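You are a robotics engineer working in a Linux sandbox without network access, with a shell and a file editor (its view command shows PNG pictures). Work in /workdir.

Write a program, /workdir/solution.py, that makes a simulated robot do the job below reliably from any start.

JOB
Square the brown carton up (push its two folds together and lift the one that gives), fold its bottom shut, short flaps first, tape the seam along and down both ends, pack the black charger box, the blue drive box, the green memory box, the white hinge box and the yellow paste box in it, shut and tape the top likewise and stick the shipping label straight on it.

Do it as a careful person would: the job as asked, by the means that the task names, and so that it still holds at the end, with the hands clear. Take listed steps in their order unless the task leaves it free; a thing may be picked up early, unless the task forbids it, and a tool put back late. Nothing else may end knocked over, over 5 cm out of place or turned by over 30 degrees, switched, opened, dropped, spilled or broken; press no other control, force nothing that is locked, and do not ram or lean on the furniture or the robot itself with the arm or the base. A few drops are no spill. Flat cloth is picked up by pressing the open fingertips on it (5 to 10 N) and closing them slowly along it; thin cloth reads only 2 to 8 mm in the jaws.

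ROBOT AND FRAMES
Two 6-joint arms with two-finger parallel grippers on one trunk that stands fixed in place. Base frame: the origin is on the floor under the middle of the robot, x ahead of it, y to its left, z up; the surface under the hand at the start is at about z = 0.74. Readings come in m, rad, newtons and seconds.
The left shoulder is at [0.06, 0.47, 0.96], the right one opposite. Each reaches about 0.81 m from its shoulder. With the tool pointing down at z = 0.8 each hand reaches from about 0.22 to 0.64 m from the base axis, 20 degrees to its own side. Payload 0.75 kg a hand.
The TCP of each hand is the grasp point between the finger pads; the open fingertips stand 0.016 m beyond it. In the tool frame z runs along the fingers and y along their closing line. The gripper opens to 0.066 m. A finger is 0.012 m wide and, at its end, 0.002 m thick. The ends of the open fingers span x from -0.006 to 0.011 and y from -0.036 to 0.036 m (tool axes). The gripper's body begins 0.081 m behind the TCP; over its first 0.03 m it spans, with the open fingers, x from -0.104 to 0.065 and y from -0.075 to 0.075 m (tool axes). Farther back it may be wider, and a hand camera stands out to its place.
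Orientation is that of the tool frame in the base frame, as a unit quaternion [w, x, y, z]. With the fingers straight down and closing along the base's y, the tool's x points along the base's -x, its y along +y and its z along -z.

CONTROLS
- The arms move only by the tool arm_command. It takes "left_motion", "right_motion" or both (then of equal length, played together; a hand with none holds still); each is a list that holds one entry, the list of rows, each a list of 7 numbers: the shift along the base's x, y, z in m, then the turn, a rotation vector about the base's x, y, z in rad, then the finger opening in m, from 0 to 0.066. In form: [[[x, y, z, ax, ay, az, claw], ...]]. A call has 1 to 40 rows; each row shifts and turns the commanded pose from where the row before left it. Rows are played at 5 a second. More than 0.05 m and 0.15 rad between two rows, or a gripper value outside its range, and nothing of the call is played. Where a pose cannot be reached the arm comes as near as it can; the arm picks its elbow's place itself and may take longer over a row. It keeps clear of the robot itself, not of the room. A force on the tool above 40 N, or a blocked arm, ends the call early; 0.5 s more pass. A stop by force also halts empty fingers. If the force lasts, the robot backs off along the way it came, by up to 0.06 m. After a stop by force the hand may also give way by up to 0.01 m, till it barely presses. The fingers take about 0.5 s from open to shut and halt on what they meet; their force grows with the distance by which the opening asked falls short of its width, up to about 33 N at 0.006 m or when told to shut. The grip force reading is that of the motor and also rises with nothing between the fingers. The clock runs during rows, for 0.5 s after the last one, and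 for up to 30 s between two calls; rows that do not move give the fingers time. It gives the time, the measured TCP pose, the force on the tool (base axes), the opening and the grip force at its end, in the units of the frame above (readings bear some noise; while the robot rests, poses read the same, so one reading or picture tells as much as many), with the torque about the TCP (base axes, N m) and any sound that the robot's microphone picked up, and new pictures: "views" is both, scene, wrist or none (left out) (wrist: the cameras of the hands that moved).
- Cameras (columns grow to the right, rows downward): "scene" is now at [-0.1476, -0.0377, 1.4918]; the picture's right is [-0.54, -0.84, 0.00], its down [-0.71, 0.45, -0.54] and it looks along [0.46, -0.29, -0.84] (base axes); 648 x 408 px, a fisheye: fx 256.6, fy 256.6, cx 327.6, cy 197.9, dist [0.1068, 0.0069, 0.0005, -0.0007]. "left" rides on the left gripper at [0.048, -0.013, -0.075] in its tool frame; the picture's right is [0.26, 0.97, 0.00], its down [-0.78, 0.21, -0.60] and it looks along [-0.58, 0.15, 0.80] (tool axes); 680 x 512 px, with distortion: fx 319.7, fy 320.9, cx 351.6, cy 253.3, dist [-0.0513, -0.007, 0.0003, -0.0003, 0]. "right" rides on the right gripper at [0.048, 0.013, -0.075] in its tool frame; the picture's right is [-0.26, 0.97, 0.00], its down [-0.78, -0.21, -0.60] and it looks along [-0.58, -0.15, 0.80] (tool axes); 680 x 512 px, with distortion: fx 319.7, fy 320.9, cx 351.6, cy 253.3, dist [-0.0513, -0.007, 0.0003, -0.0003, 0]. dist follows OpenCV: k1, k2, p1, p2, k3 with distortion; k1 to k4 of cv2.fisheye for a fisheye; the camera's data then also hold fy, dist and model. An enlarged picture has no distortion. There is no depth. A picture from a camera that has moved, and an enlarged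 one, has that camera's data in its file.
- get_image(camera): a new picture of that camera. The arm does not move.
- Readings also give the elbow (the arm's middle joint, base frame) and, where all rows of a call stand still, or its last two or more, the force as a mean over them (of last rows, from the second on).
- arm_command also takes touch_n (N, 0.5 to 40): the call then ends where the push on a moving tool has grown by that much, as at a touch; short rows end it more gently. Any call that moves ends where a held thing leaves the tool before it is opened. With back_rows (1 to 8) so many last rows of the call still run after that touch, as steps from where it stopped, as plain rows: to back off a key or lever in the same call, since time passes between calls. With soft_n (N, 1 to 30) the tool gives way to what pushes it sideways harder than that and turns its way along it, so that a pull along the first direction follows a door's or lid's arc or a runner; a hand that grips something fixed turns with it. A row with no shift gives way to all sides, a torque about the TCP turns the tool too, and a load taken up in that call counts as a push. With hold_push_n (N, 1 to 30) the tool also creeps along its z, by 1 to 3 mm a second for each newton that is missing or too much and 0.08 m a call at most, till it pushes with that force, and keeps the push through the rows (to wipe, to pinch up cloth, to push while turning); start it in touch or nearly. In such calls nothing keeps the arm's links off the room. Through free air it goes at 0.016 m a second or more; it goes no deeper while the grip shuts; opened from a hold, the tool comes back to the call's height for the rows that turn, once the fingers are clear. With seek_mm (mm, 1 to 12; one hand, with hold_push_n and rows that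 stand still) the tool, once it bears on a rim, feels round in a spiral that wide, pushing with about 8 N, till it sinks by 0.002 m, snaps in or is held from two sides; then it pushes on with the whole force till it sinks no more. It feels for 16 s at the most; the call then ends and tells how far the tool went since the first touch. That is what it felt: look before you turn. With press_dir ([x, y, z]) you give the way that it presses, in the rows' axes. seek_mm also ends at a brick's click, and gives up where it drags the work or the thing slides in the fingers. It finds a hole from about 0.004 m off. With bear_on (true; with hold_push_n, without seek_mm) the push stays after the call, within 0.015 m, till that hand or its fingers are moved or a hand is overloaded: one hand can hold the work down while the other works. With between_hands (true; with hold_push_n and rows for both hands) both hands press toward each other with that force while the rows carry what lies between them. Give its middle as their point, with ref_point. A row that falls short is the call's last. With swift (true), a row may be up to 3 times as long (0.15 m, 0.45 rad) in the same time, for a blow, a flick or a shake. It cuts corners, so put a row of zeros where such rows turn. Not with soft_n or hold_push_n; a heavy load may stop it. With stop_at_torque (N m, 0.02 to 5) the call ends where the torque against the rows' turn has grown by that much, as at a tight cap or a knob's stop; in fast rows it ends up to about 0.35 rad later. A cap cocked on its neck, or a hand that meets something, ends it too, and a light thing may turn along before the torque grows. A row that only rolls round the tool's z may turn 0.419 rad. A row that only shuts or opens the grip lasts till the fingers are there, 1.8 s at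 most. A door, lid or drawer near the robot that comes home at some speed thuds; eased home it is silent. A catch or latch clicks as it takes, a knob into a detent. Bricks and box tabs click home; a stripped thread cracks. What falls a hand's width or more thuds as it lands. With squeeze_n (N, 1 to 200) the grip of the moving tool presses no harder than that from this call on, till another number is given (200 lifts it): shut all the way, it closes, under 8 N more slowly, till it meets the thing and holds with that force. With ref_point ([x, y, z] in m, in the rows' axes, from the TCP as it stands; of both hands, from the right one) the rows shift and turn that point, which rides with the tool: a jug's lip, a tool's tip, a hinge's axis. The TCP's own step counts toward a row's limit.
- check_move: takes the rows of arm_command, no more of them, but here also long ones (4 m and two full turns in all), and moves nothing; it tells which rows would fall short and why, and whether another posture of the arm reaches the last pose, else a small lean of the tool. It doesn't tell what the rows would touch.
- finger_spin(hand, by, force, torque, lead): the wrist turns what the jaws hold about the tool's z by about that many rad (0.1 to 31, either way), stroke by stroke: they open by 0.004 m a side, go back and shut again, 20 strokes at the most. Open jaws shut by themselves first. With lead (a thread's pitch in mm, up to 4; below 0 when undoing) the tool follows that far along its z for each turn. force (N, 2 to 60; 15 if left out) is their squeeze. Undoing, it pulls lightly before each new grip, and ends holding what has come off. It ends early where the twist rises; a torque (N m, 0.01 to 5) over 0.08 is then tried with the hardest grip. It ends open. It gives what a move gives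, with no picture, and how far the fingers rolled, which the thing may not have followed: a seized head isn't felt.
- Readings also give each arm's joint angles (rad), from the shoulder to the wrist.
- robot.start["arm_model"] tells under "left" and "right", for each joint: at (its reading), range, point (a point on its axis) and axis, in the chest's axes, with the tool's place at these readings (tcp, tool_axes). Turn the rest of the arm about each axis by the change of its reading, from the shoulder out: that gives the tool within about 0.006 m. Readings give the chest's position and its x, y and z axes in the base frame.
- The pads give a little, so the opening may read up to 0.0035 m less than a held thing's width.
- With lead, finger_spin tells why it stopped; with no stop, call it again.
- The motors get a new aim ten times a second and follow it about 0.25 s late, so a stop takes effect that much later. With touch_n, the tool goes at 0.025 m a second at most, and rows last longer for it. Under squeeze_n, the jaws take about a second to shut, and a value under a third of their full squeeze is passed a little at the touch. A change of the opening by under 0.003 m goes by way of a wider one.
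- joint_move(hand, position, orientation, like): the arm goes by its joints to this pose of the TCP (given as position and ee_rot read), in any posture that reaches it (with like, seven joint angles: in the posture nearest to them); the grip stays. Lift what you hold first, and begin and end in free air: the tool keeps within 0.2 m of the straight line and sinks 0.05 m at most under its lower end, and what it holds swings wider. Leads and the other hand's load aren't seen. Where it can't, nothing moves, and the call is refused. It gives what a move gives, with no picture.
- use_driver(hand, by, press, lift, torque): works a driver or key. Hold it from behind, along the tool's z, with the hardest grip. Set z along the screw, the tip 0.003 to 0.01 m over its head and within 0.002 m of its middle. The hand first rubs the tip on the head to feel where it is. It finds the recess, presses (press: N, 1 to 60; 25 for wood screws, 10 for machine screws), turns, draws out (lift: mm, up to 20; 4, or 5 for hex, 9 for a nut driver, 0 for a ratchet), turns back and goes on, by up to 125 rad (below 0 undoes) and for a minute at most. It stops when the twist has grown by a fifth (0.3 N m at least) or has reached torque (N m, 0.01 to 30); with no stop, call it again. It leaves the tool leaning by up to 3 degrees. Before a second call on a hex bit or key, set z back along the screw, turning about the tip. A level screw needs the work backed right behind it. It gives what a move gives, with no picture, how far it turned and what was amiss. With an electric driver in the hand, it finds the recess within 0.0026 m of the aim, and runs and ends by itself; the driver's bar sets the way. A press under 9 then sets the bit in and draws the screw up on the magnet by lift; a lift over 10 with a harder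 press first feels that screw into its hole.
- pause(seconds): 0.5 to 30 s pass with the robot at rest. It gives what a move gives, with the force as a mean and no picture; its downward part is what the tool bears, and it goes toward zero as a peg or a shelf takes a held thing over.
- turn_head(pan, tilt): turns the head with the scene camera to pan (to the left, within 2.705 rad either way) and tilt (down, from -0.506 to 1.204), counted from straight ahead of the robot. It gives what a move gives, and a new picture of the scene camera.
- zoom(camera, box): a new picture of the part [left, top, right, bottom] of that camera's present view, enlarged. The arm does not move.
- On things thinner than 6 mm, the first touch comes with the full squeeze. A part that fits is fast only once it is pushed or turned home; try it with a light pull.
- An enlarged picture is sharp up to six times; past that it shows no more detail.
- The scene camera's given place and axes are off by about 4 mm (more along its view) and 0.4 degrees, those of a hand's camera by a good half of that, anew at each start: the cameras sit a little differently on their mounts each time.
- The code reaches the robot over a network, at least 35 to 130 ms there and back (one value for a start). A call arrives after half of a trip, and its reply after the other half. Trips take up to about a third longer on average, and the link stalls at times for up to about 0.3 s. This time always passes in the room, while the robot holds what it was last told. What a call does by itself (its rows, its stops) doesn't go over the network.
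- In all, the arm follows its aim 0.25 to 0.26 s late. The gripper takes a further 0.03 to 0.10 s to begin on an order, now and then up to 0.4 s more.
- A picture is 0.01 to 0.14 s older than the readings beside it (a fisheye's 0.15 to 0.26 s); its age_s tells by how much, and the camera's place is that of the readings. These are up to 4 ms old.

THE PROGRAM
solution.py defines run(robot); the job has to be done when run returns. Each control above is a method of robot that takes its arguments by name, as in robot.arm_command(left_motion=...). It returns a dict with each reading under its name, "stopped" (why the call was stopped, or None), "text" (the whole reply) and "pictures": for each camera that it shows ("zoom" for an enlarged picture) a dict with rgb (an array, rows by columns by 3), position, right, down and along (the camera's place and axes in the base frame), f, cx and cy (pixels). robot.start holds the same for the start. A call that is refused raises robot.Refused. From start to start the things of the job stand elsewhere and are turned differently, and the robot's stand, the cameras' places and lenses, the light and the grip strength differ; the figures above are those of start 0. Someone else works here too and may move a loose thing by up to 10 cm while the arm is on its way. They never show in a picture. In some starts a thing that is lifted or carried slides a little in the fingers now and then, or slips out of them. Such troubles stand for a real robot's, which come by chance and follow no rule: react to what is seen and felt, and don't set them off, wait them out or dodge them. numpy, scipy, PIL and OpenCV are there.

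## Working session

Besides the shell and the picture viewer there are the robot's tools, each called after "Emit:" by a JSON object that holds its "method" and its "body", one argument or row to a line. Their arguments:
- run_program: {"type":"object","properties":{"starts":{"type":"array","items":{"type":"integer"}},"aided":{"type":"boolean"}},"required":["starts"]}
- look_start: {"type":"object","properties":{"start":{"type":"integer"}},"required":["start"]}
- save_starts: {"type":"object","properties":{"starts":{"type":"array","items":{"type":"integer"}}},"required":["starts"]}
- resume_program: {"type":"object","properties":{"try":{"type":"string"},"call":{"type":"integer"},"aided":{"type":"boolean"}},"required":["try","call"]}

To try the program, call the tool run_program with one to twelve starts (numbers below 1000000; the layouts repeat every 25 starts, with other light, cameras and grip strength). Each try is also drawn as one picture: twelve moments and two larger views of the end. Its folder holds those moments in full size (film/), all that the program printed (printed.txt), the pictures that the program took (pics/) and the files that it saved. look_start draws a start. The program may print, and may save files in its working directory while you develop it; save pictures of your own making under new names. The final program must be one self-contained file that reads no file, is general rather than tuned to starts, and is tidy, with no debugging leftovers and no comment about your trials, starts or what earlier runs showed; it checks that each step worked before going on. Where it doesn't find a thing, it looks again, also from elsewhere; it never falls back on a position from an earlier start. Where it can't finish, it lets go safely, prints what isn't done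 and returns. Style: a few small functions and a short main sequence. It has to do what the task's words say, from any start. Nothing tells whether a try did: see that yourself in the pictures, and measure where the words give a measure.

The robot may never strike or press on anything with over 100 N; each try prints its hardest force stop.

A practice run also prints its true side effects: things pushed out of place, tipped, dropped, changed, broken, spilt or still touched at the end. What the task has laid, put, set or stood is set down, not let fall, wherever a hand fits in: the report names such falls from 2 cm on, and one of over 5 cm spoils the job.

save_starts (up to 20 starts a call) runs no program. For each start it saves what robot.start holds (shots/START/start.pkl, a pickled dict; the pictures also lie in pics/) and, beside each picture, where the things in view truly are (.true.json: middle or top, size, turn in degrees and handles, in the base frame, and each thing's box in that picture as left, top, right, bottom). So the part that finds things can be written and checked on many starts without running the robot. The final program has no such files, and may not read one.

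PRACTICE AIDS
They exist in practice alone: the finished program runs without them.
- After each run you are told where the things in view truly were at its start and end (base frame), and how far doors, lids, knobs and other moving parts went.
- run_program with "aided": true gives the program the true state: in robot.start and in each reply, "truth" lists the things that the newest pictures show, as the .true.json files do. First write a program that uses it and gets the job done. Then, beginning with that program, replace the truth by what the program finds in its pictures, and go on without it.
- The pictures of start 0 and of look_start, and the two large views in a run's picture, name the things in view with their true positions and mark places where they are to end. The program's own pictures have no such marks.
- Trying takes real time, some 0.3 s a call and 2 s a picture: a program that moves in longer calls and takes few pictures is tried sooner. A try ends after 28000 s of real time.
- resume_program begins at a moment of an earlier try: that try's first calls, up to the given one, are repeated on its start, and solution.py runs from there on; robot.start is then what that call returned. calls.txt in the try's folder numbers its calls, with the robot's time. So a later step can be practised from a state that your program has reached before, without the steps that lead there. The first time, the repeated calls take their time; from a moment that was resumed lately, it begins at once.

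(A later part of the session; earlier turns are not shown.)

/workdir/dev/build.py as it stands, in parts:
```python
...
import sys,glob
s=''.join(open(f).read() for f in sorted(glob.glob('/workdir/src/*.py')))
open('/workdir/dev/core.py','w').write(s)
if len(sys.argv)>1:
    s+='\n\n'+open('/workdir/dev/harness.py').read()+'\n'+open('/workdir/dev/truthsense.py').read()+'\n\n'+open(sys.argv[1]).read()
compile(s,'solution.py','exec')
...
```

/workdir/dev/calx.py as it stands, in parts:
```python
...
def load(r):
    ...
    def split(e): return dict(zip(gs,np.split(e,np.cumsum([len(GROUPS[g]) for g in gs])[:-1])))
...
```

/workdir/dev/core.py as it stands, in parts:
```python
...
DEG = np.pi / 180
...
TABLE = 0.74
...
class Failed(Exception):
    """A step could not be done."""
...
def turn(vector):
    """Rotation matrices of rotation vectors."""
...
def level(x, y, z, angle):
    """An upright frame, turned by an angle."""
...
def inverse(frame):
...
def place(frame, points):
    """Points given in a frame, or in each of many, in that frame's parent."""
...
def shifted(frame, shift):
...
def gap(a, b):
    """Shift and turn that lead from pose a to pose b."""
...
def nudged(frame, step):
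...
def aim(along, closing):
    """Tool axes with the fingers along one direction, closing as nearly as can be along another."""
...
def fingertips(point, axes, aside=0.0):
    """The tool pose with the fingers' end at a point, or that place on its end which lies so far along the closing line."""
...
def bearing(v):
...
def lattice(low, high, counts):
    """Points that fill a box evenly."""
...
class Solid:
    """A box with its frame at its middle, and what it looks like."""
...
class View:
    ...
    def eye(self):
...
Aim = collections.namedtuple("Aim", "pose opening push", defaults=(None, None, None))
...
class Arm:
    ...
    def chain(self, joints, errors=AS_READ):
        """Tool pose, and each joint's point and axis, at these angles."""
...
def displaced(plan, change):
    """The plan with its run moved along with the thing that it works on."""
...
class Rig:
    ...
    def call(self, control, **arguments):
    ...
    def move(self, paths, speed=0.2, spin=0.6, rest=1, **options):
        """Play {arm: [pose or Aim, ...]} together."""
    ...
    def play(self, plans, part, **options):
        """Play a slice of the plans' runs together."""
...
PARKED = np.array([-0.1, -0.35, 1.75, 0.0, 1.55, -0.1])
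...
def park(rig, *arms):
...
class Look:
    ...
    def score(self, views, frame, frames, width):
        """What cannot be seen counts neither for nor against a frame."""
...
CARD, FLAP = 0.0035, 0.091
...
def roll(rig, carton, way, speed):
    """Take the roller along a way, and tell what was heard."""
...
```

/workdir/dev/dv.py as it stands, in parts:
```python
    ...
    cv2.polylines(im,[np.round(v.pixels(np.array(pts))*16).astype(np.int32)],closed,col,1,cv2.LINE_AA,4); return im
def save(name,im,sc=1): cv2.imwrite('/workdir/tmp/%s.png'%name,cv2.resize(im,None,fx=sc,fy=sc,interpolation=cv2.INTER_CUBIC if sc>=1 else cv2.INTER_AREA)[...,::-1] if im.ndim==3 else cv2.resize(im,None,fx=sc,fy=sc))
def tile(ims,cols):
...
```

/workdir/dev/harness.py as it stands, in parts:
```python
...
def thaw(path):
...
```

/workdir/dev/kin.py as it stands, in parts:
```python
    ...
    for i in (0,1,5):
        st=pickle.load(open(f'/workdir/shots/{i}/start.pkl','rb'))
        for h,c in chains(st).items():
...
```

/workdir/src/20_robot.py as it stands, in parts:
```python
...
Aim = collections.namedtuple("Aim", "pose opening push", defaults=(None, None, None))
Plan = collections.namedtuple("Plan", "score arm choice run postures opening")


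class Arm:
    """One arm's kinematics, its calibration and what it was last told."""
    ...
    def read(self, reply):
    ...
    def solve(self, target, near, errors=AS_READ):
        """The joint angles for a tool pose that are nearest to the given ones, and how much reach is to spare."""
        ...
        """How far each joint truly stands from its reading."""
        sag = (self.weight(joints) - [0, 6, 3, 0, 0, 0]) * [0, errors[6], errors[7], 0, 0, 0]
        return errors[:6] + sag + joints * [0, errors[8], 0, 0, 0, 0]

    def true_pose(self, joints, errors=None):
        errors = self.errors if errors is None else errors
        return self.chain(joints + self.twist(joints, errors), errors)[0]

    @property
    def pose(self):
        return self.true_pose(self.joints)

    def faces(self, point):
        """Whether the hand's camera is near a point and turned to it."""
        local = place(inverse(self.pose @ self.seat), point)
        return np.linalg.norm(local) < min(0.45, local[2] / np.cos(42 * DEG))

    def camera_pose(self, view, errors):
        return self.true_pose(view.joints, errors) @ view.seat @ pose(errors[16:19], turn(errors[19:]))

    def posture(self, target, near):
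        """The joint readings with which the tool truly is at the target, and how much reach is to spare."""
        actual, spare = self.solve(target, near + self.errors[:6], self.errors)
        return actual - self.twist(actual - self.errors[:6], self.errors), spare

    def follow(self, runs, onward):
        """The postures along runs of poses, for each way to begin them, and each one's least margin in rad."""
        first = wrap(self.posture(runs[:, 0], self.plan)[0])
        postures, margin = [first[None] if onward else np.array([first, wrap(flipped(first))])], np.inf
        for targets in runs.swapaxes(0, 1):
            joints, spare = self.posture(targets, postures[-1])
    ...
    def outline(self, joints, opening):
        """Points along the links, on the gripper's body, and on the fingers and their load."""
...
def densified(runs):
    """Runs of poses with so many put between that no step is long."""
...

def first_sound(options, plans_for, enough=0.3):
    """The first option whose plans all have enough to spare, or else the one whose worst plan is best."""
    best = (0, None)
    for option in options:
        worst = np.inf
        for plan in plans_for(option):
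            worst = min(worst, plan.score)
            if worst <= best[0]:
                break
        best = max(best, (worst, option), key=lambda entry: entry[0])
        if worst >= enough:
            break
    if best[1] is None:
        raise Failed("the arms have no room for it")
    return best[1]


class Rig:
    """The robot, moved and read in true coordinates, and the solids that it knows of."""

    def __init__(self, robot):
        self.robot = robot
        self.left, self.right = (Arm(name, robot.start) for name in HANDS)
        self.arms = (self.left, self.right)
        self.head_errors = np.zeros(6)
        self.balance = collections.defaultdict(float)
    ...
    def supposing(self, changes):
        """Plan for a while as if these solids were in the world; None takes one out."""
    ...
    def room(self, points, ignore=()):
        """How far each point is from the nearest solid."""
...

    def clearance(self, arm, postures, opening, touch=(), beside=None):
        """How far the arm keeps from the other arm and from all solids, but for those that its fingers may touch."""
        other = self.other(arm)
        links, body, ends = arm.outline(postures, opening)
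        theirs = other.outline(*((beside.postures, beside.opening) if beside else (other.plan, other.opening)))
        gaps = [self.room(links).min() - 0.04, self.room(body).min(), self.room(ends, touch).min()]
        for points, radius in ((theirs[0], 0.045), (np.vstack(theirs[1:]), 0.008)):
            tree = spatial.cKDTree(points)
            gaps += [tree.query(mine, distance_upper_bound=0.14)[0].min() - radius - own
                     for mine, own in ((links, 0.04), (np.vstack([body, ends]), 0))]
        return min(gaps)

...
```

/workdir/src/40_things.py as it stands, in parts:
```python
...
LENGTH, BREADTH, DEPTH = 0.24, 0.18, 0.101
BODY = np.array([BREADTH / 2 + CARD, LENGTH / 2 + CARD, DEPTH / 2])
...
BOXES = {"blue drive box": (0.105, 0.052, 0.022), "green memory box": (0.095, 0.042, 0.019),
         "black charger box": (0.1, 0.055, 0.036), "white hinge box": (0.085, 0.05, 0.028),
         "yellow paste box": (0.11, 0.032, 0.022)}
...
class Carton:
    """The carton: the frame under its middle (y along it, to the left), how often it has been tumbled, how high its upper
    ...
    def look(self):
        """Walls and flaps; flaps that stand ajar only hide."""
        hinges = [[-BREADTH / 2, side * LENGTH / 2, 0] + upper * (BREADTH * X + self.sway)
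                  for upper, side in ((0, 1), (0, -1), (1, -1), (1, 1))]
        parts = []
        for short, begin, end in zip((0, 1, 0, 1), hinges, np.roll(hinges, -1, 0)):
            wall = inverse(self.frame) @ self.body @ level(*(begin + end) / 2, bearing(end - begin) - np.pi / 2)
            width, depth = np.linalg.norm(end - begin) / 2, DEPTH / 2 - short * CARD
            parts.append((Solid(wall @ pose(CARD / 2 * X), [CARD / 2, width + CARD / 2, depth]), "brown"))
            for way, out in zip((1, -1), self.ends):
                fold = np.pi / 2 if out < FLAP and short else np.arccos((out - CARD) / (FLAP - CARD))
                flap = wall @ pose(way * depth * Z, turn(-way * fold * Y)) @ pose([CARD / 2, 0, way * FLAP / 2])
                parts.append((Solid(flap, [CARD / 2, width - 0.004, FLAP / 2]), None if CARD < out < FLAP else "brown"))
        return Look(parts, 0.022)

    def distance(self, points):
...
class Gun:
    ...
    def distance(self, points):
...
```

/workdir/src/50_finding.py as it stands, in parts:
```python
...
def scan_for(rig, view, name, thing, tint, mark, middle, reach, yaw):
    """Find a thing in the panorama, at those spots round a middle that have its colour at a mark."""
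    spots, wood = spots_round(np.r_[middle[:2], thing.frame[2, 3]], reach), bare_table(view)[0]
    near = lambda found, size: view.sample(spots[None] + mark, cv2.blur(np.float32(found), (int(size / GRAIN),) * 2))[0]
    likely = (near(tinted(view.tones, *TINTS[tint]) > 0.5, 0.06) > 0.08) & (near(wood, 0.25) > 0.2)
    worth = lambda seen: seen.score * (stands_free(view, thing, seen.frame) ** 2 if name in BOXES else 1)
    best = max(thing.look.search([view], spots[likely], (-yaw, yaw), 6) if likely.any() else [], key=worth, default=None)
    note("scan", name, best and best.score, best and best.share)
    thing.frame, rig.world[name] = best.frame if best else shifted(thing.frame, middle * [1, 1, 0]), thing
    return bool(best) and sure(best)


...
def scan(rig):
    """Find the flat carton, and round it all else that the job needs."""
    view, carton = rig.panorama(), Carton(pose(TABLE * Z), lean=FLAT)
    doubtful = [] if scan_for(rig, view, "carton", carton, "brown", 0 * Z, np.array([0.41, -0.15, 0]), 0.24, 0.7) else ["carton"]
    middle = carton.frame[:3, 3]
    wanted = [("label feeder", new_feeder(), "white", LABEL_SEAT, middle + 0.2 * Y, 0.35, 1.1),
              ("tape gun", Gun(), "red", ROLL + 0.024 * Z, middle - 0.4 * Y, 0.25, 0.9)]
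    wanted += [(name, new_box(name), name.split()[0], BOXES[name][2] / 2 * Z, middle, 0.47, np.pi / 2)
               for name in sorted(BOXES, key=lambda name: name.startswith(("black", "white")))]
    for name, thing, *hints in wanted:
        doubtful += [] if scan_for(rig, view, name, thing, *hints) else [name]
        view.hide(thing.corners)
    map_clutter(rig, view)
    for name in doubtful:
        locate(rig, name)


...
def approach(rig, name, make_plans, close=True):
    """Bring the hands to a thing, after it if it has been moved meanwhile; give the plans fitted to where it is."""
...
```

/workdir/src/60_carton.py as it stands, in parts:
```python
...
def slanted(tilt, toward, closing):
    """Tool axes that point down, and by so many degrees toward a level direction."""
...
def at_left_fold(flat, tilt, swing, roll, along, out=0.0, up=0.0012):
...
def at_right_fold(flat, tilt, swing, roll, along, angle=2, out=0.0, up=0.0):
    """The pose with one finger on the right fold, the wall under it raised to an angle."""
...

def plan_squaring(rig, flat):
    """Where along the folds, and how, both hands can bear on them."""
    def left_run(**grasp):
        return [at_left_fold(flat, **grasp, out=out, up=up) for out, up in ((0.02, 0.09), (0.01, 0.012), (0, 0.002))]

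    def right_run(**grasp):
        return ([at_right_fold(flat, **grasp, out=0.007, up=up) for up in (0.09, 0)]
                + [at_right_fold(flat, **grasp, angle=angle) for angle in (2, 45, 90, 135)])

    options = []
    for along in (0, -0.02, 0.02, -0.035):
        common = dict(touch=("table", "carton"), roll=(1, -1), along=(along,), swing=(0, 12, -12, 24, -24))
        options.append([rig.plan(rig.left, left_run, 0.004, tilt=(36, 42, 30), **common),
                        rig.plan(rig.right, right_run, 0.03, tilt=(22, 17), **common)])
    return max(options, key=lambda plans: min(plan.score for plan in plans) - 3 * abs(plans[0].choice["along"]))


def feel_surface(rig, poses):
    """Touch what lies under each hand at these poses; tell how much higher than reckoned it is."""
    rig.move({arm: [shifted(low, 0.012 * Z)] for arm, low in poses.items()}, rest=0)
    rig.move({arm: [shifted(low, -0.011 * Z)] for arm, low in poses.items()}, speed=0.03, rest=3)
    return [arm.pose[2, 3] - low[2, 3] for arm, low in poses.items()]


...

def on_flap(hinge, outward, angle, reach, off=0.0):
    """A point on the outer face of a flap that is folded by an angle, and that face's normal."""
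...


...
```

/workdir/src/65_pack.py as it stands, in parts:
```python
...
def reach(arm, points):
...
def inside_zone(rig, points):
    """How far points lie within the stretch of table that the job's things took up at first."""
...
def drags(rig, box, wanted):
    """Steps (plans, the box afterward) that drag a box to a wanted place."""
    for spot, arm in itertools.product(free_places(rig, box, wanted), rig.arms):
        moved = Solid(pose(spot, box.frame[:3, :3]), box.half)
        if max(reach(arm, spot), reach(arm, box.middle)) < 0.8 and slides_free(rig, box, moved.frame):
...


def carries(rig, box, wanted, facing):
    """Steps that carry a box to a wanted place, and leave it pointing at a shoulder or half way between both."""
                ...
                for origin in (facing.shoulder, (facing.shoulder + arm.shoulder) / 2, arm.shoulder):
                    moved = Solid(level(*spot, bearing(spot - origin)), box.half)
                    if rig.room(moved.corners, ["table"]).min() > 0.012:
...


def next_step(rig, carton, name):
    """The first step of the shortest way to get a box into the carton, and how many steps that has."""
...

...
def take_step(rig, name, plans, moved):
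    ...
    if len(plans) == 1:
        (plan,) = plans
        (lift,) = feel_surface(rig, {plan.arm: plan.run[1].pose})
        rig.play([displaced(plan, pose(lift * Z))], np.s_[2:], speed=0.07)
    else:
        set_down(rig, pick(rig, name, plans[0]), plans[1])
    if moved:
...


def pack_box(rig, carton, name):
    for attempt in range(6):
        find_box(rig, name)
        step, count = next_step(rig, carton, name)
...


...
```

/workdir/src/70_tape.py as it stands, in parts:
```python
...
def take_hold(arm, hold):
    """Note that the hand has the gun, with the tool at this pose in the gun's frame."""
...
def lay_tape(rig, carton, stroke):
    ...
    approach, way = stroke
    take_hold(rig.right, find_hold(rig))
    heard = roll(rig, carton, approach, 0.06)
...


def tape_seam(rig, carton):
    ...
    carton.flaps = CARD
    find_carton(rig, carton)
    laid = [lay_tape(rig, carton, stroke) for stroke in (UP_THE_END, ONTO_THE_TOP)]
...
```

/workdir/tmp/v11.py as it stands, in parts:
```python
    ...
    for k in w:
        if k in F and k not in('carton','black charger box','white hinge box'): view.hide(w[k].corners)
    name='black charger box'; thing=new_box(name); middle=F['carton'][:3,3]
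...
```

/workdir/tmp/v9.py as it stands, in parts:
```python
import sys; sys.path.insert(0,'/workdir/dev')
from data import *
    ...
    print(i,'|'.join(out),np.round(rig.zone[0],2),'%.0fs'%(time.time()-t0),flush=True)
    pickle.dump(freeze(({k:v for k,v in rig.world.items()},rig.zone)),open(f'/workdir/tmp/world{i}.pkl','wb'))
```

```bash
cd /workdir && python3 - <<'E'
def sub(f,a,b,n=1):
    s=open(f).read(); assert s.count(a)>=1,(f,a); open(f,'w').write(s.replace(a,b) if n==0 else s.replace(a,b,n))
sub('src/50_finding.py','(-yaw, yaw), 6)','(-yaw, yaw), 10 if name in BOXES else 4)')
f='src/20_robot.py'
sub(f,'''Plan = collections.namedtuple("Plan", "score arm choice run postures opening")
''','''Sweep = collections.namedtuple("Sweep", "score points")


class Plan(collections.namedtuple("Plan", "score arm choice run postures opening")):
    """A run of one arm; its score is 1 with ample room and below 0 if it cannot be done."""

    @property
    def points(self):
        return np.vstack(self.arm.outline(self.postures, self.opening))
''')
s=open(f).read(); a=s.index('def first_sound'); b=s.index('class Rig:')
s=s[:a]+'''def best_option(options, plans_for, enough=0.3):
    """The first option whose plans all have enough to spare, or else the one whose worst plan is best, after its score."""
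    best = (0, None)
    for option in options:
        worst = np.inf
        for plan in plans_for(option):
            worst = min(worst, plan.score)
            if worst <= best[0]:
                break
        best = max(best, (worst, option), key=lambda entry: entry[0])
        if worst >= enough:
            break
    return best


'''+s[b:]
s=s.replace('''    def clearance(self, arm''','''    def sweep(self, points):
        """How much room the carton has where it takes up these points."""
        points = np.reshape(points, (-1, 3))
        return Sweep(self.room(points, ("table", "carton")).min() / 0.03, points)

    def clearance(self, arm''')
open(f,'w').write(s)
sub('src/40_things.py','''    @property
    def look(self):
        """Walls and flaps''','''    @property
    def hinges(self):
        """The middles of the four folds between its walls, in the body's frame."""
        return np.array([[-BREADTH / 2, side * LENGTH / 2, 0] + upper * (BREADTH * X + self.sway)
                         for upper, side in ((0, 1), (0, -1), (1, -1), (1, 1))])

    @property
    def skin(self):
        """Points all over its walls and standing flaps, in the body's frame."""
        rim = np.linspace(self.hinges, np.roll(self.hinges, -1, 0), 8).reshape(-1, 1, 3)
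        return (rim + np.linspace(-BODY[2] - self.ends[1], BODY[2] + self.ends[0], 8)[:, None] * Z).reshape(-1, 3)

    @property
    def look(self):
        """Walls and flaps''')
sub('src/40_things.py','''        hinges = [[-BREADTH / 2, side * LENGTH / 2, 0] + upper * (BREADTH * X + self.sway)
                  for upper, side in ((0, 1), (0, -1), (1, -1), (1, 1))]
        parts = []
        for short, begin, end in zip((0, 1, 0, 1), hinges, np.roll(hinges, -1, 0)):''','''        parts = []
        for short, begin, end in zip((0, 1, 0, 1), self.hinges, np.roll(self.hinges, -1, 0)):''')
f='src/60_carton.py'
s=open(f).read(); a=s.index('def plan_squaring'); b=s.index('def feel_surface')
s=s[:a]+'''def plan_squaring(rig, slide, alongs):
    """Both hands bear on the folds, so far along each; the standing tube is slid to the right to have room to lean."""
    carton = rig.world["carton"]
    flat, slid = carton.frame, carton.frame @ pose(-slide * Y)

    def left_run(**grasp):
        return [at_left_fold(flat, **grasp, out=out, up=up) for out, up in ((0.02, 0.09), (0.01, 0.012), (0, 0.002), (-slide, 0.002))]

    def right_run(**grasp):
        return ([at_right_fold(flat, **grasp, out=0.007, up=up) for up in (0.09, 0)]
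                + [at_right_fold(frame, **grasp, angle=angle) for frame, angle in ((flat, 2), (flat, 45), (flat, 80), (slid, 80), (slid, 135))])

    yield rig.sweep([place(tube.body, tube.skin) for tube in (Carton(slid), Carton(slid, lean=-47))])
    common = dict(touch=("table", "carton"), roll=(1, -1), swing=(0, 12, -12, 24, -24))
    yield rig.plan(rig.left, left_run, 0.004, tilt=(36, 42, 30), along=alongs[:1], **common)
    yield rig.plan(rig.right, right_run, 0.03, tilt=(22, 17), along=alongs[1:], **common)


'''+s[b:]
open(f,'w').write(s)
E
cat > dev/sim.py <<'E'
"""offline kinematic stand-in: from sim import *; rig=layout(i)"""
import sys,glob,json,pickle,builtins,os,types,time
_src=''.join(open(f).read() for f in sorted(glob.glob('/workdir/src/*.py')))+open('/workdir/dev/harness.py').read()+open('/workdir/dev/truthsense.py').read()
exec(compile(_src,'core','exec'),globals())
LOG=[]
STARTS=[i for i in range(25) if i!=19]
def note(*a): LOG.append(a)
def keep(*a,**k): pass
snap=checkpoint=wz=probe=witness=stage=keep
def _fake(self,control,**k):
    self.calls=getattr(self,'calls',0)+1
    for a in self.arms:
        a.joints=a.plan; a.reading=a.command; a.width=a.opening
        if a.name+'_motion' in k: self.t=getattr(self,'t',0)+(0.2*len(k[a.name+'_motion'][0])+0.6)/sum('_motion' in x for x in k)
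    return {'stopped':None,'text':''}
Rig.call=_fake
_row=Arm.row
def _checked(self,aim):
    before=self.plan; r=_row(self,aim); q,sp=self.posture(aim.pose,self.plan)
    m=min(15*sp,(q-self.limits[0]).min(),(self.limits[1]-q).min(),0.9-np.abs(q-before).max())
    if m<0.02: LOG.append(('ROW',self.name,round(m,2),sys._getframe(3).f_code.co_name))
    return r
Arm.row=_checked
def locate(rig,name,hands=()): return np.eye(4)
def find_lean(rig,carton): carton.lean=0
def find_hold(rig): pass
def layout(i):
    rig=Rig(types.SimpleNamespace(start=pickle.load(open(f'/workdir/shots/{i}/start.pkl','rb'))))
    for a in rig.arms: a.plan=a.joints=PARKED.copy(); a.goal=a.command=a.reading=a.true_pose(a.plan)
    rig.world,rig.zone=thaw(f'/workdir/tmp/world{i}.pkl'); LOG.clear()
    return rig
_plan=Rig.plan
def _why(self,arm,make,opening,touch=(),beside=None,onward=False,**ch):
    p=_plan(self,arm,make,opening,touch,beside,onward,**ch); q=p.postures
    if not WHY: LOG[-1]=LOG[-1]+('',); return p
    R={'q%d'%(j+1):np.minimum(q[:,j]-arm.limits[0,j],arm.limits[1,j]-q[:,j])/0.25 for j in range(6)}
    R['sing']=(q[:,4]*np.sign(q[0,4])-0.1)/0.25
    R['jump']=np.r_[0.8-np.abs(np.diff(q,axis=0)).max(-1),1]/0.25
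    poses=densified(np.array([[arm.goal]*onward+[a.pose for a in p.run if a.pose is not None]]))[0]
    R['reach']=(15*arm.solve(poses,q[0])[1]-0.05)/0.25
    links,body,ends=arm.outline(q,opening); n=len(q)
    for k,s in self.world.items():
        k2=k[:5]
        R['link/'+k2]=(s.distance(links).reshape(n,-1).min(1)-0.04)/0.025; R['body/'+k2]=s.distance(body).reshape(n,-1).min(1)/0.025
        if k not in touch: R['end/'+k2]=s.distance(ends).reshape(n,-1).min(1)/0.025
    c=self.clearance(arm,q,opening,touch,beside)/0.025
    k=min(R,key=lambda k:R[k].min()); why='%s@%.0f%%'%(k,100*R[k].argmin()/len(R[k])) if R[k].min()<c+1e-6 else 'other'
    LOG[-1]=LOG[-1]+(why,); return p
WHY=True
Rig.plan=_why
_sweep=Rig.sweep
def _sw(self,points):
    s=_sweep(self,points); k=min((k for k in self.world if k not in('table','carton')),key=lambda k:self.world[k].distance(s.points).min())
    LOG.append(('plan','sweep','-',s.score,{},k[:5])); return s
Rig.sweep=_sw
def report(v=False,lim=.3):
    out=[]
    for a in LOG:
        if a[0]=='plan' and (v or a[3]<lim): out.append('%s %s %.2f %s %s'%(a[1].split('.')[0].replace('plan_',''),a[2][0],a[3],list(a[4].values()) if v else '',a[5] if a[3]<0.6 else ''))
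        if a[0]=='way' and a[3]<0.01: out.append('way %s %d %.3f'%a[1:4])
        if a[0]=='ROW' and str(a[1:2]+a[3:]) not in out: out.append(str(a[1:2]+a[3:]))
    LOG.clear(); return out
def lenient():
    def enter(self,*plans):
        for p in plans:
            a=p.arm; a.plan=a.joints=p.postures[0]; a.goal=a.command=a.true_pose(a.plan); a.opening=p.opening
    Rig.enter=enter; Rig.travel=lambda self,a,q,o:(setattr(a,'plan',q),setattr(a,'goal',a.true_pose(q)))
E
cat > dev/both.sh <<'E'
#!/bin/bash
# both.sh script.py : run over all layouts on two cores
cd /workdir; python3 $1 0 1 2 3 4 5 6 7 8 9 10 11 > tmp/o0 2>&1 & python3 $1 12 13 14 15 16 17 18 20 21 22 23 24 > tmp/o1 2>&1; wait; cat tmp/o0 tmp/o1 | cut -c1-${W:-260}
E
chmod +x dev/both.sh; python3 dev/build.py; python3 tmp/v9.py 24
cat > tmp/t7.py <<'E'
import sys; sys.path.insert(0,'/workdir/dev')
from sim import *
A=(0,-.018,.018,-.035,.035)
opts=[(s,a) for s in (0,.04,.08) for a in sorted(((l,r) for l in A for r in A if abs(l-r)<.04),key=lambda a:abs(a[0])+abs(a[1])+abs(a[0]-a[1]))]
for i in map(int,sys.argv[1:]):
    rig=layout(i); t=time.time(); f=lambda o:plan_squaring(rig,*o)
    s,o=best_option(opts,f); out='%.2f %s'%(s,o)
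    if s<.3:
        with rig.supposing(dict.fromkeys(BOXES)):
            s,o=best_option(opts,f); LOG.clear(); list(f(o or (.08,(0,-.035)))); out+=' | nobox %.2f %s %s'%(s,o,report())
    print(i,out,'%.0fs'%(time.time()-t),flush=True)
E
dev/both.sh tmp/t7.py
```

```text
24 ca  2  1  0 46|la  1  2 -0 63|ta -1  2  0 64|bl  1  2 -0 66|gr  0  2 -0 67|ye -1  3 -1 70|bl596-142 -1 43|wh  0  2 -1 57 [ 0.23 -0.75] 31s
0 0.33 (0.04, (-0.018, -0.035)) 5s
1 0.09 (0, (-0.018, 0)) | nobox 0.38 (0, (-0.035, 0)) [] 8s
2 0.42 (0.04, (0, 0)) 2s
3 0.41 (0, (0, 0)) 1s
4 0.30 (0, (-0.035, 0)) | nobox 0.44 (0, (-0.035, 0)) [] 6s
5 0.00 None | nobox 0.00 None ['sweep - -0.31  trunk', 'squaring r -0.71  end/tape @16%'] 1s
6 0.50 (0, (0, 0)) 1s
7 0.38 (0.04, (0, 0)) 1s
8 0.11 (0.04, (0, -0.018)) | nobox 0.11 (0.04, (0, -0.018)) ['sweep - 0.11  trunk', 'squaring l 0.21  body/label@83%', 'squaring r 0.15  end/tape @21%'] 6s
9 0.41 (0, (0, 0)) 0s
10 0.13 (0, (0, 0)) | nobox 0.13 (0, (0, 0)) ['sweep - 0.13  label', 'squaring r 0.15  end/tape @22%'] 2s
11 0.42 (0.04, (0, -0.018)) 2s
12 0.65 (0.04, (0, 0)) 1s
13 0.35 (0, (0, 0)) 1s
14 0.38 (0.08, (-0.018, 0)) 2s
15 0.33 (0, (0, -0.018)) 1s
16 0.40 (0, (0, 0)) 0s
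17 0.37 (0.04, (0, 0.035)) 7s
18 0.37 (0.04, (-0.018, 0)) 4s
20 0.35 (0, (0, 0)) 0s
21 0.37 (0, (0, 0)) 0s
22 0.38 (0.08, (-0.018, 0)) 3s
23 0.38 (0.04, (-0.018, 0)) 2s
24 0.00 None | nobox 0.00 None ['sweep - 0.04  trunk', 'squaring l -1.46  body/label@43%', 'squaring r 0.17  body/trunk@15%'] 6s
```

```bash
cd /workdir && python3 - <<'E'
def sub(f,a,b,n=1):
    s=open(f).read(); assert s.count(a)>=1,(f,a); open(f,'w').write(s.replace(a,b) if n==0 else s.replace(a,b,n))
sub('src/50_finding.py','(near(wood, 0.25) > 0.2)','(near(wood, 0.12) > 0.15)')
f='src/60_carton.py'
s=open(f).read(); a=s.index('def plan_squaring'); b=s.index('def on_flap')
s=s[:a]+'''def spots_near(frame, spread, counts):
    """Level frames within a spread of shifts along x and y and of turns, the nearest first."""
    steps = lattice(np.negative(spread), spread, counts)
    return [shifted(frame, [x, y, 0]) @ level(0, 0, 0, angle) for x, y, angle in
            steps[np.argsort(np.linalg.norm(steps * [1, 1, 0.2], axis=1), kind="stable")]]


def plan_flat_slide(rig, flat):
    """Both hands bear on the flat carton and take it along to a new frame."""
    carton = rig.world["carton"]
    frames = nudged(carton.frame, np.linspace(np.zeros(6), gap(carton.frame, flat), 4))
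    yield rig.sweep(place(frames[2:] @ inverse(carton.frame) @ carton.body, carton.skin))
    for arm, across in zip(rig.arms, (0.04, -0.23)):
        def run(tilt, end):
            poses = frames @ fingertips([0, across, 0.011], level(0, 0, 0, end)[:3, :3] @ slanted(tilt, X, Y))
            return ([shifted(poses[0], 0.06 * Z), poses[0]] + [Aim(target, None, -6 * Z) for target in poses]
                    + [Aim(poses[-1], None, 0 * Z), shifted(poses[-1], 0.08 * Z)])

        yield rig.plan(arm, run, 0.04, touch=("table", "carton"), tilt=(0, 15, -15), end=(0, np.pi, -arm.side * np.pi / 2))


def plan_squaring(rig, flat, slide, alongs):
    """Both hands bear on the folds, so far along each; the standing tube is slid to the right to have room to lean."""
    slid = flat @ pose(-slide * Y)

    def left_run(**grasp):
        return [at_left_fold(flat, **grasp, out=out, up=up) for out, up in ((0.02, 0.09), (0.01, 0.012), (0, 0.002), (-slide, 0.002))]

    def right_run(**grasp):
        return ([at_right_fold(flat, **grasp, out=0.007, up=up) for up in (0.09, 0)]
                + [at_right_fold(frame, **grasp, angle=angle) for frame, angle in ((flat, 2), (flat, 45), (flat, 80), (slid, 80), (slid, 135))])

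    yield rig.sweep([place(tube.body, tube.skin) for tube in (Carton(slid), Carton(slid, lean=-47))])
    common = dict(touch=("table", "carton"), roll=(1, -1), swing=(0, 12, -12, 24, -24))
    yield rig.plan(rig.left, left_run, 0.004, tilt=(36, 42, 30), along=alongs[:1], **common)
    yield rig.plan(rig.right, right_run, 0.03, tilt=(22, 17), along=alongs[1:], **common)


def choose_squaring(rig):
    """Where the flat carton is to lie, how far the tube slides, and where along the folds the hands bear."""
    flat, slides = rig.world["carton"].frame, (0, 0.04, 0.08)
    alongs = [(0, 0), (0, -0.018), (-0.018, 0), (0, 0.018), (-0.018, -0.035), (-0.035, -0.018), (-0.035, 0), (0, 0.035), (0, -0.035)]
    options = itertools.chain(itertools.product([flat], slides, alongs),
                              itertools.product(spots_near(flat, (0.05, 0.04, 16 * DEG), (5, 3, 5))[1:], slides, alongs[:3]))

    def plans_for(option):
        yield from plan_squaring(rig, *option)
        if option[0] is not flat:
            yield from plan_flat_slide(rig, option[0])

    return make_room(rig, list(options), plans_for)


def feel_surface(rig, poses):
    """Touch what lies under each hand at these poses; tell how much higher than reckoned it is."""
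    rig.move({arm: [shifted(low, 0.012 * Z)] for arm, low in poses.items()}, rest=0)
    rig.move({arm: [shifted(low, -0.011 * Z)] for arm, low in poses.items()}, speed=0.03, rest=3)
    return [arm.pose[2, 3] - low[2, 3] for arm, low in poses.items()]


def drag(rig, plans):
    """Play runs in which the fingertips come down on a thing and take it along."""
    lifts = feel_surface(rig, {plan.arm: plan.run[1].pose for plan in plans})
    rig.play([displaced(plan, pose(lift * Z)) for plan, lift in zip(plans, lifts)], np.s_[2:], speed=0.07, spin=0.3)


def raise_fold(rig, flat, slide, left, right):
    """Push the two folds together, lift the right one till the walls stand, and slide the tube to the right."""
    lifts = feel_surface(rig, {rig.left: at_left_fold(flat, **left, out=0.01, up=0),
                               rig.right: at_right_fold(flat, **right, out=0.007, up=-0.009)})

    def stage(angle, slid=0.0):
        frame, wall = flat @ pose(-slid * Y), turn(-angle * DEG * X) @ -Y
        push = -np.interp(angle, [15, 40], [16, 12]) * wall + 4 * min(angle / 52, 1) * np.cross(wall, X)
        push[0] = push[1] * (left["along"] - right["along"]) / (LENGTH - BREADTH * wall[1])
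        counter = -push * [1, 1, 0] * np.interp(angle, [50, 80], [1, 0.3]) - 3 * (slid > 0) * Y
        return (Aim(at_left_fold(shifted(frame, lifts[0] * Z), **left), None, flat[:3, :3] @ counter),
                Aim(at_right_fold(shifted(frame, lifts[1] * Z), **right, angle=angle), None, flat[:3, :3] @ push))

    rig.move({arm: [shifted(arm.goal, (aim.pose - arm.goal)[2, 3] * Z), aim.pose, aim] for arm, aim in zip(rig.arms, stage(2))},
             speed=0.03, rest=2)
    rig.move(dict(zip(rig.arms, zip(*[stage(angle) for angle in range(5, 81, 5)], stage(80, slide)))), speed=0.07, rest=2)
    rig.move({rig.left: [Aim(at_left_fold(flat, **left, out=out - slide, up=up), None, 0 * Z)
                         for out, up in ((0.005, 0.004), (0.03, 0.12), (0.16, 0.22))]})


def set_creases(rig, flat, grasp, seconds):
    """Fold the tube well past square and hold it there, so that it springs back to square."""
    def stage(angle, force, out=0.0):
        push = force * (np.interp(angle, [90, 125], [0.35, 0]) * Y - Z)
        return Aim(at_right_fold(flat, **grasp, angle=angle, out=out), None, flat[:3, :3] @ push)

    rig.move({rig.right: [stage(angle, 11) for angle in range(85, 136, 5)]}, speed=0.1)
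    rig.call("pause", seconds=seconds)
    rig.move({rig.right: [stage(angle, 4) for angle in range(130, 89, -5)] + [stage(84, 0), stage(78, 0, 0.035)]}, speed=0.12)


def square_up(rig, carton):
    flat, slide, alongs = choose_squaring(rig)
    if flat is not carton.frame:
        drag(rig, approach(rig, "carton", lambda: list(plan_flat_slide(rig, flat))[1:], close=False))
        carton.frame = flat
    plans = approach(rig, "carton", lambda: list(plan_squaring(rig, carton.frame, slide, alongs))[1:], close=False)
    raise_fold(rig, carton.frame, slide, *(plan.choice for plan in plans))
    carton.frame, carton.lean = carton.frame @ pose(-slide * Y), 0
    set_creases(rig, carton.frame, plans[1].choice, 16)
    park(rig, *rig.arms)
    find_lean(rig, carton)
    if abs(carton.lean) > 8:
        raise Failed("the carton does not stand square")


def plan_clasp(rig, carton, spot, quarters):
    """Both hands' runs that clasp the carton by its end walls and bring it to a spot, with a quarter turn or none.

    The left hand's open fingers turn it; the right hand's shut fingers are its pivot."""
    begin, end = carton.middle, Carton(spot, carton.tumbles + quarters).middle
    above = [shifted(frame, quarters * (TABLE + 0.215 - frame[2, 3]) * Z) for frame in (begin, end)]
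    # Each stage: where the carton's middle is, how far it has turned, the squeeze, and how far off the fingers are.
    stages = ([(shifted(begin, 0.04 * Z), 0, 0, 0.045), (begin, 0, 0, 0.02), (begin, 0, 1, 0), (begin, 0, 7, 0)]
              + [(nudged(above[0], gap(*above) * share), share, 7, 0) for share in np.linspace(0, 1, 7)]
              + [(shifted(end, quarters * 0.02 * Z), 1, 7, 0), (end, 1, 7, 0), (end, 1, 0, 0), (end, 1, 0, 0.025),
                 (shifted(end, 0.04 * Z), 1, 0, 0.04)])
    grasp = (0.02 * Z, 0 * Z, 0.02 * Z, -0.015 * X)[carton.tumbles]
    spins = [turn((share if quarters else 1) * np.pi / 2 * Y) for _, share, _, _ in stages]

    def clasp(side, axes):
        return [Aim(frame @ fingertips(spin @ grasp + side * (BODY[1] + off) * Y, axes(spin)), None, -side * force * frame[:3, 1])
                for (frame, _, force, off), spin in zip(stages, spins)]

    def pivot(lean, round_):
        return clasp(-1, lambda spin: turn(round_ * DEG * Y) @ slanted(90 - lean, Y, -X))

    def turner(lean):
        return clasp(1, lambda spin: spin @ aim(X * np.sin(lean * DEG) - Y * np.cos(lean * DEG), Z))

    skin = place(inverse(carton.middle) @ carton.body, carton.skin)
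    yield rig.sweep([place(frame @ pose(0 * Z, spin if quarters else np.eye(3)), skin) for (frame, *_), spin in zip(stages[5:-3], spins[5:])])
    plan = None
    for arm, run, opening, choices in ((rig.right, pivot, 0.0, dict(lean=(35, 43, 25), round_=(-45, -20, -70, 0))),
                                       (rig.left, turner, 0.06, dict(lean=(25, 33, 15, 42, 5, -10)))):
        with rig.supposing({"carton": None}):
            plan = rig.plan(arm, run, opening, beside=plan, **choices)
        yield plan


def move_carton(rig, carton, quarters, spots, plans_there):
    """Take the carton, with a quarter turn or none, to the first of some spots at which the next work can be done."""
    def plans_for(spot):
        clasp = plan_clasp(rig, carton, spot, quarters)
        yield next(clasp)
        yield from plans_there(rig, Carton(spot, carton.tumbles + quarters))
        yield from clasp

    spot = make_room(rig, [spot for spot in spots if inside_zone(rig, Carton(spot, 1).corners).min() > -0.02], plans_for)
    plans = approach(rig, "carton", lambda: list(plan_clasp(rig, carton, spot, quarters))[1:], close=False)
    for part, speed in ((np.s_[1:2], 0.15), (np.s_[2:4], 0.04), (np.s_[4:-4], 0.06 + 0.08 * quarters),
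                        (np.s_[-4:-2], 0.04), (np.s_[-2:], 0.1)):
        rig.play(plans, part, speed=speed)
    carton.frame, carton.tumbles, carton.flaps, carton.lean = spot, carton.tumbles + quarters, FLAP, 0
    park(rig, *rig.arms)
    locate(rig, "carton")


'''+s[b:]
open(f,'w').write(s)
f='src/65_pack.py'
sub(f,'''def next_step(rig''','''def move_aside(rig, name, points):
    """Take a box out of the way of these points."""
    box = rig.world[name]
    low = spatial.cKDTree(points[points[:, 2] < TABLE + 2 * box.half[2] + 0.02, :2])

    def first_step():
        with rig.supposing({name: None}):
            for margin, farthest in ((box.half[0] + 0.015, 0.66), (box.half[1] + 0.015, 0.74)):
                wanted = lambda places: ((low.query(places[:, :2])[0] > margin)
                                         & (np.minimum(*(reach(arm, places) for arm in rig.arms)) < farthest))
                for step in itertools.chain(drags(rig, box, wanted), *(carries(rig, box, wanted, arm) for arm in rig.arms[::-1])):
                    if step[1].distance(points).min() > 0.01:
                        return step

    step = first_step()
    note("aside", name, step and step[1].middle)
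    if step:
        take_step(rig, name, *step)


def make_room(rig, options, plans_for):
    """The first option with room for its plans; if there is none, the boxes are taken out of the way of one."""
    score, option = best_option(options, plans_for)
    boxes = [name for name in BOXES if name in rig.world]
    if score < 0.2 and boxes:
        with rig.supposing(dict.fromkeys(boxes)):
            hope, wish = best_option(options, plans_for)
            points = np.vstack([plan.points for plan in plans_for(wish)]) if hope > score + 0.05 else None
        if points is not None:
            for name in boxes:
                if rig.world[name].distance(points).min() < 0.009:
                    move_aside(rig, name, points)
            score, option = best_option([wish] + options, plans_for, min(0.3, hope))
    note("room", score)
    if option is None:
        raise Failed("the arms have no room to work")
    return option


def next_step(rig''')
sub(f,'''        (plan,) = plans
        (lift,) = feel_surface(rig, {plan.arm: plan.run[1].pose})
        rig.play([displaced(plan, pose(lift * Z))], np.s_[2:], speed=0.07)
''','''        drag(rig, plans)
''')
sub(f,'Solid(pose(spot, box.frame[:3, :3]), box.half)','Solid(pose(spot, box.frame[:3, :3]), box.half, box.look)')
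sub(f,'Solid(level(*spot, bearing(spot - origin)), box.half)','Solid(level(*spot, bearing(spot - origin)), box.half, box.look)')
sub(f,'find_box(rig, name)','locate(rig, name)')
f='src/70_tape.py'
sub(f,'"gun"','"tape gun"',0)
sub(f,'find_carton(rig, carton)','locate(rig, "carton")',0)
sub(f,'take_hold(rig.right, find_hold(rig))','find_hold(rig)')
E
python3 dev/build.py; python3 tmp/v9.py 24
cat > tmp/t7.py <<'E'
import sys; sys.path.insert(0,'/workdir/dev')
import sim
from sim import *
sim.WHY=False
def rooms():
    r=' '.join('%.2f'%a[1] if a[0]=='room' else a[1][:3]+('!' if a[2] is None else '') for a in LOG if a[0] in('room','aside')); LOG.clear(); return r
fm=lambda c:'(%.2f %.2f %d)'%(*c.frame[:2,3],bearing(c.frame[:3,0])/DEG)
for i in map(int,sys.argv[1:]):
    rig=layout(i); t=time.time(); c=rig.world['carton']; out=[fm(c)]
    try:
        square_up(rig,c); out+=['sq',rooms(),fm(c)]
        move_carton(rig,c,1,spots_near(level(.40,-.22,TABLE,33*DEG),(.08,.12,12*DEG),(5,7,3)),plan_closing); out+=['t1',rooms(),fm(c)]
    except Failed as e: out+=[rooms(),str(e)]
    print(i,*out,'%.0fs'%(time.time()-t),flush=True)
E
timeout 560 dev/both.sh tmp/t7.py
```

```text
24 ca  2  1  0 46|la  1  2 -0 63|ta -1  2  0 64|bl  1  2 -1 66|gr  0  2 -0 67|ye -1  3 -1 70|bl -0  2 -0 50|wh  0  2 -1 57 [ 0.23 -0.75] 31s
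Still running in the background as job /tmp/bash_jobs.1000/23997fca640a (pid 10449).
```

```bash
cd /workdir && sleep 20; cat tmp/o0 tmp/o1; pkill -f t7.py
```

```text
0 (0.42 -0.20 12) sq 0.33 (0.43 -0.24 12) t1 0.36 (0.40 -0.22 33) 11s
1 (0.41 -0.28 0) sq blu bla 0.38 (0.41 -0.28 0) t1 0.48 (0.40 -0.22 33) 48s
2 (0.41 -0.07 0) sq 0.42 (0.41 -0.11 0) t1 0.48 (0.40 -0.22 33) 9s
3 (0.41 -0.18 0) sq 0.41 (0.41 -0.18 0) t1 0.48 (0.40 -0.22 33) 9s
4 (0.44 -0.25 -3) sq 0.30 (0.44 -0.25 -3) t1 blu 0.48 (0.40 -0.22 33) 83s
5 (0.34 -0.13 24) sq 0.29 (0.37 -0.13 8) t1 0.65 (0.40 -0.22 33) 97s
6 (0.45 -0.05 -3) sq 0.50 (0.45 -0.05 -3) t1 0.48 (0.40 -0.22 33) 9s
7 (0.45 -0.02 -8) sq 0.38 (0.45 -0.06 -8) t1 0.52 (0.40 -0.22 45) 21s
8 (0.35 -0.26 10) sq 0.11 (0.36 -0.30 10) t1 0.19 (0.36 -0.22 33) 80s
9 (0.46 -0.18 0) sq 0.41 (0.46 -0.18 0) t1 0.48 (0.40 -0.22 33) 9s
12 (0.42 -0.05 -1) sq 0.65 (0.42 -0.09 -1) t1 0.34 (0.40 -0.22 33) 8s
13 (0.37 -0.10 3) sq 0.35 (0.37 -0.10 3) t1 bla! yel 0.02 (0.40 -0.22 33) 245s
14 (0.34 -0.04 7) sq 0.38 (0.35 -0.11 7) t1 0.44 (0.36 -0.22 33) 15s
15 (0.39 -0.25 3) sq 0.33 (0.39 -0.25 3) t1 0.65 (0.40 -0.22 33) 9s
16 (0.36 -0.25 -9) sq 0.40 (0.36 -0.25 -9) t1 0.48 (0.40 -0.22 33) 9s
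17 (0.39 -0.08 15) sq 0.37 (0.40 -0.12 15) t1 bla 0.47 (0.40 -0.22 33) 189s
18 (0.41 -0.08 0) sq 0.37 (0.41 -0.12 0) t1 0.49 (0.40 -0.22 33) 11s
20 (0.41 -0.09 -11) sq 0.35 (0.41 -0.09 -11) t1 0.35 (0.40 -0.22 33) 9s
```

```bash
cd /workdir && cat > dev/ed.py <<'E'
import os
os.chdir('/workdir')
def sub(f,a,b,n=1):
    f='/workdir/src/'+[x for x in os.listdir('/workdir/src') if x.startswith(f)][0] if f[0].isdigit() else f
    s=open(f).read(); assert s.count(a)>=1,(f,a[:60]); assert n==0 or s.count(a)==1,('many',f,a[:60]); open(f,'w').write(s.replace(a,b))
def cut(f,a,b,new):
    """replace from marker a up to (not including) marker b; b=None: to the end"""
    f='/workdir/src/'+[x for x in os.listdir('/workdir/src') if x.startswith(f)][0] if f[0].isdigit() else f
    s=open(f).read(); i=s.index(a); j=len(s) if b is None else s.index(b,i+1); open(f,'w').write(s[:i]+new+s[j:])
E
python3 - <<'E'
import sys; sys.path.insert(0,'/workdir/dev')
from ed import *
cut('20','def best_option','class Rig:','''def best_option(options, plans_for, patience=150):
    """The option whose worst plan is best, after that plan's score. The longer the search, the less is enough."""
    best, effort = (0, None), 0
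    for option in options:
        worst = np.inf
        for plan in plans_for(option):
            worst, effort = min(worst, plan.score), effort + isinstance(plan, Plan)
            if worst <= best[0]:
                break
        best = max(best, (worst, option), key=lambda entry: entry[0])
        if best[0] > 0.3 * (1 - effort / patience):
            break
    return best


''')
cut('65','def make_room','def next_step','''def make_room(rig, options, plans_for):
    """The first option with room for its plans; if there is none, the boxes are taken out of the way of one."""
    boxes = [name for name in BOXES if name in rig.world]
    score, option = best_option(options, plans_for, 60 if boxes else 300)
    if score < 0.2 and boxes:
        with rig.supposing(dict.fromkeys(boxes)):
            hope, wish = best_option(options, plans_for, 300)
            points = np.vstack([plan.points for plan in plans_for(wish)]) if hope > score + 0.05 else None
        if points is not None:
            for name in boxes * 2:
                if rig.world[name].distance(points).min() < 0.007:
                    move_aside(rig, name, points)
            score, option = best_option([wish] + options, plans_for)
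    note("room", score)
    if option is None:
        raise Failed("the arms have no room to work")
    return option


''')
sub('60','''        clasp = plan_clasp(rig, carton, spot, quarters)
        yield next(clasp)
        yield from plans_there(rig, Carton(spot, carton.tumbles + quarters))
        yield from clasp
''','''        yield from plan_clasp(rig, carton, spot, quarters)
        yield from plans_there(rig, Carton(spot, carton.tumbles + quarters))
''')
E
cat > tmp/t8.py <<'E'
import sys; sys.path.insert(0,'/workdir/dev')
import sim
from sim import *
def mp(rig,pts=None,name='a'):
    G=lattice([.15,-.8,TABLE+.015],[.85,.55,0],(280,540,1)); d=rig.room(G,['table']).reshape(280,540)
    im=np.dstack([np.where(d<0,60,255).astype(np.uint8)]*3)
    if pts is not None:
        for p in pts[pts[:,2]<TABLE+.056]:
            cv2.circle(im,(int((p[1]+.8)/.0025),int((p[0]-.15)/.0025)),1,(0,0,255),-1)
    cv2.imwrite('/workdir/tmp/%s.png'%name,im[::-1,::-1])
rig=layout(13); c=rig.world['carton']; square_up(rig,c); LOG.clear()
spot=level(.40,-.22,TABLE,33*DEG)
ps=list(plan_clasp(rig,c,spot,1)); print(report(True))
with rig.supposing(dict.fromkeys(BOXES)):
    ps=list(plan_clasp(rig,c,spot,1)); print(report(True))
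pts=np.vstack([p.points for p in ps]); mp(rig,pts)
move_aside(rig,'black charger box',pts)
print(collections.Counter((l[1].split('.')[0][5:],l[2][0],l[5].split('@')[0],l[3]>.12) for l in LOG if l[0]=='plan'))
E
time python3 tmp/t8.py
```

```text
['sweep - 0.23 [] yello', 'clasp r 0.91 [35, -45] ', 'clasp l 0.02 [25] body/black@7%']
['sweep - 2.29 [] ', 'clasp r 0.91 [35, -45] ', 'clasp l 0.82 [15] ']
Counter({('pick', 'l', 'body/carto', False): 8, ('pick', 'r', 'body/carto', False): 8, ('drag', 'l', 'body/carto', False): 2, ('drag', 'r', 'body/carto', False): 2})
real	0m6.986s
user	0m7.270s
sys	0m0.301s
```

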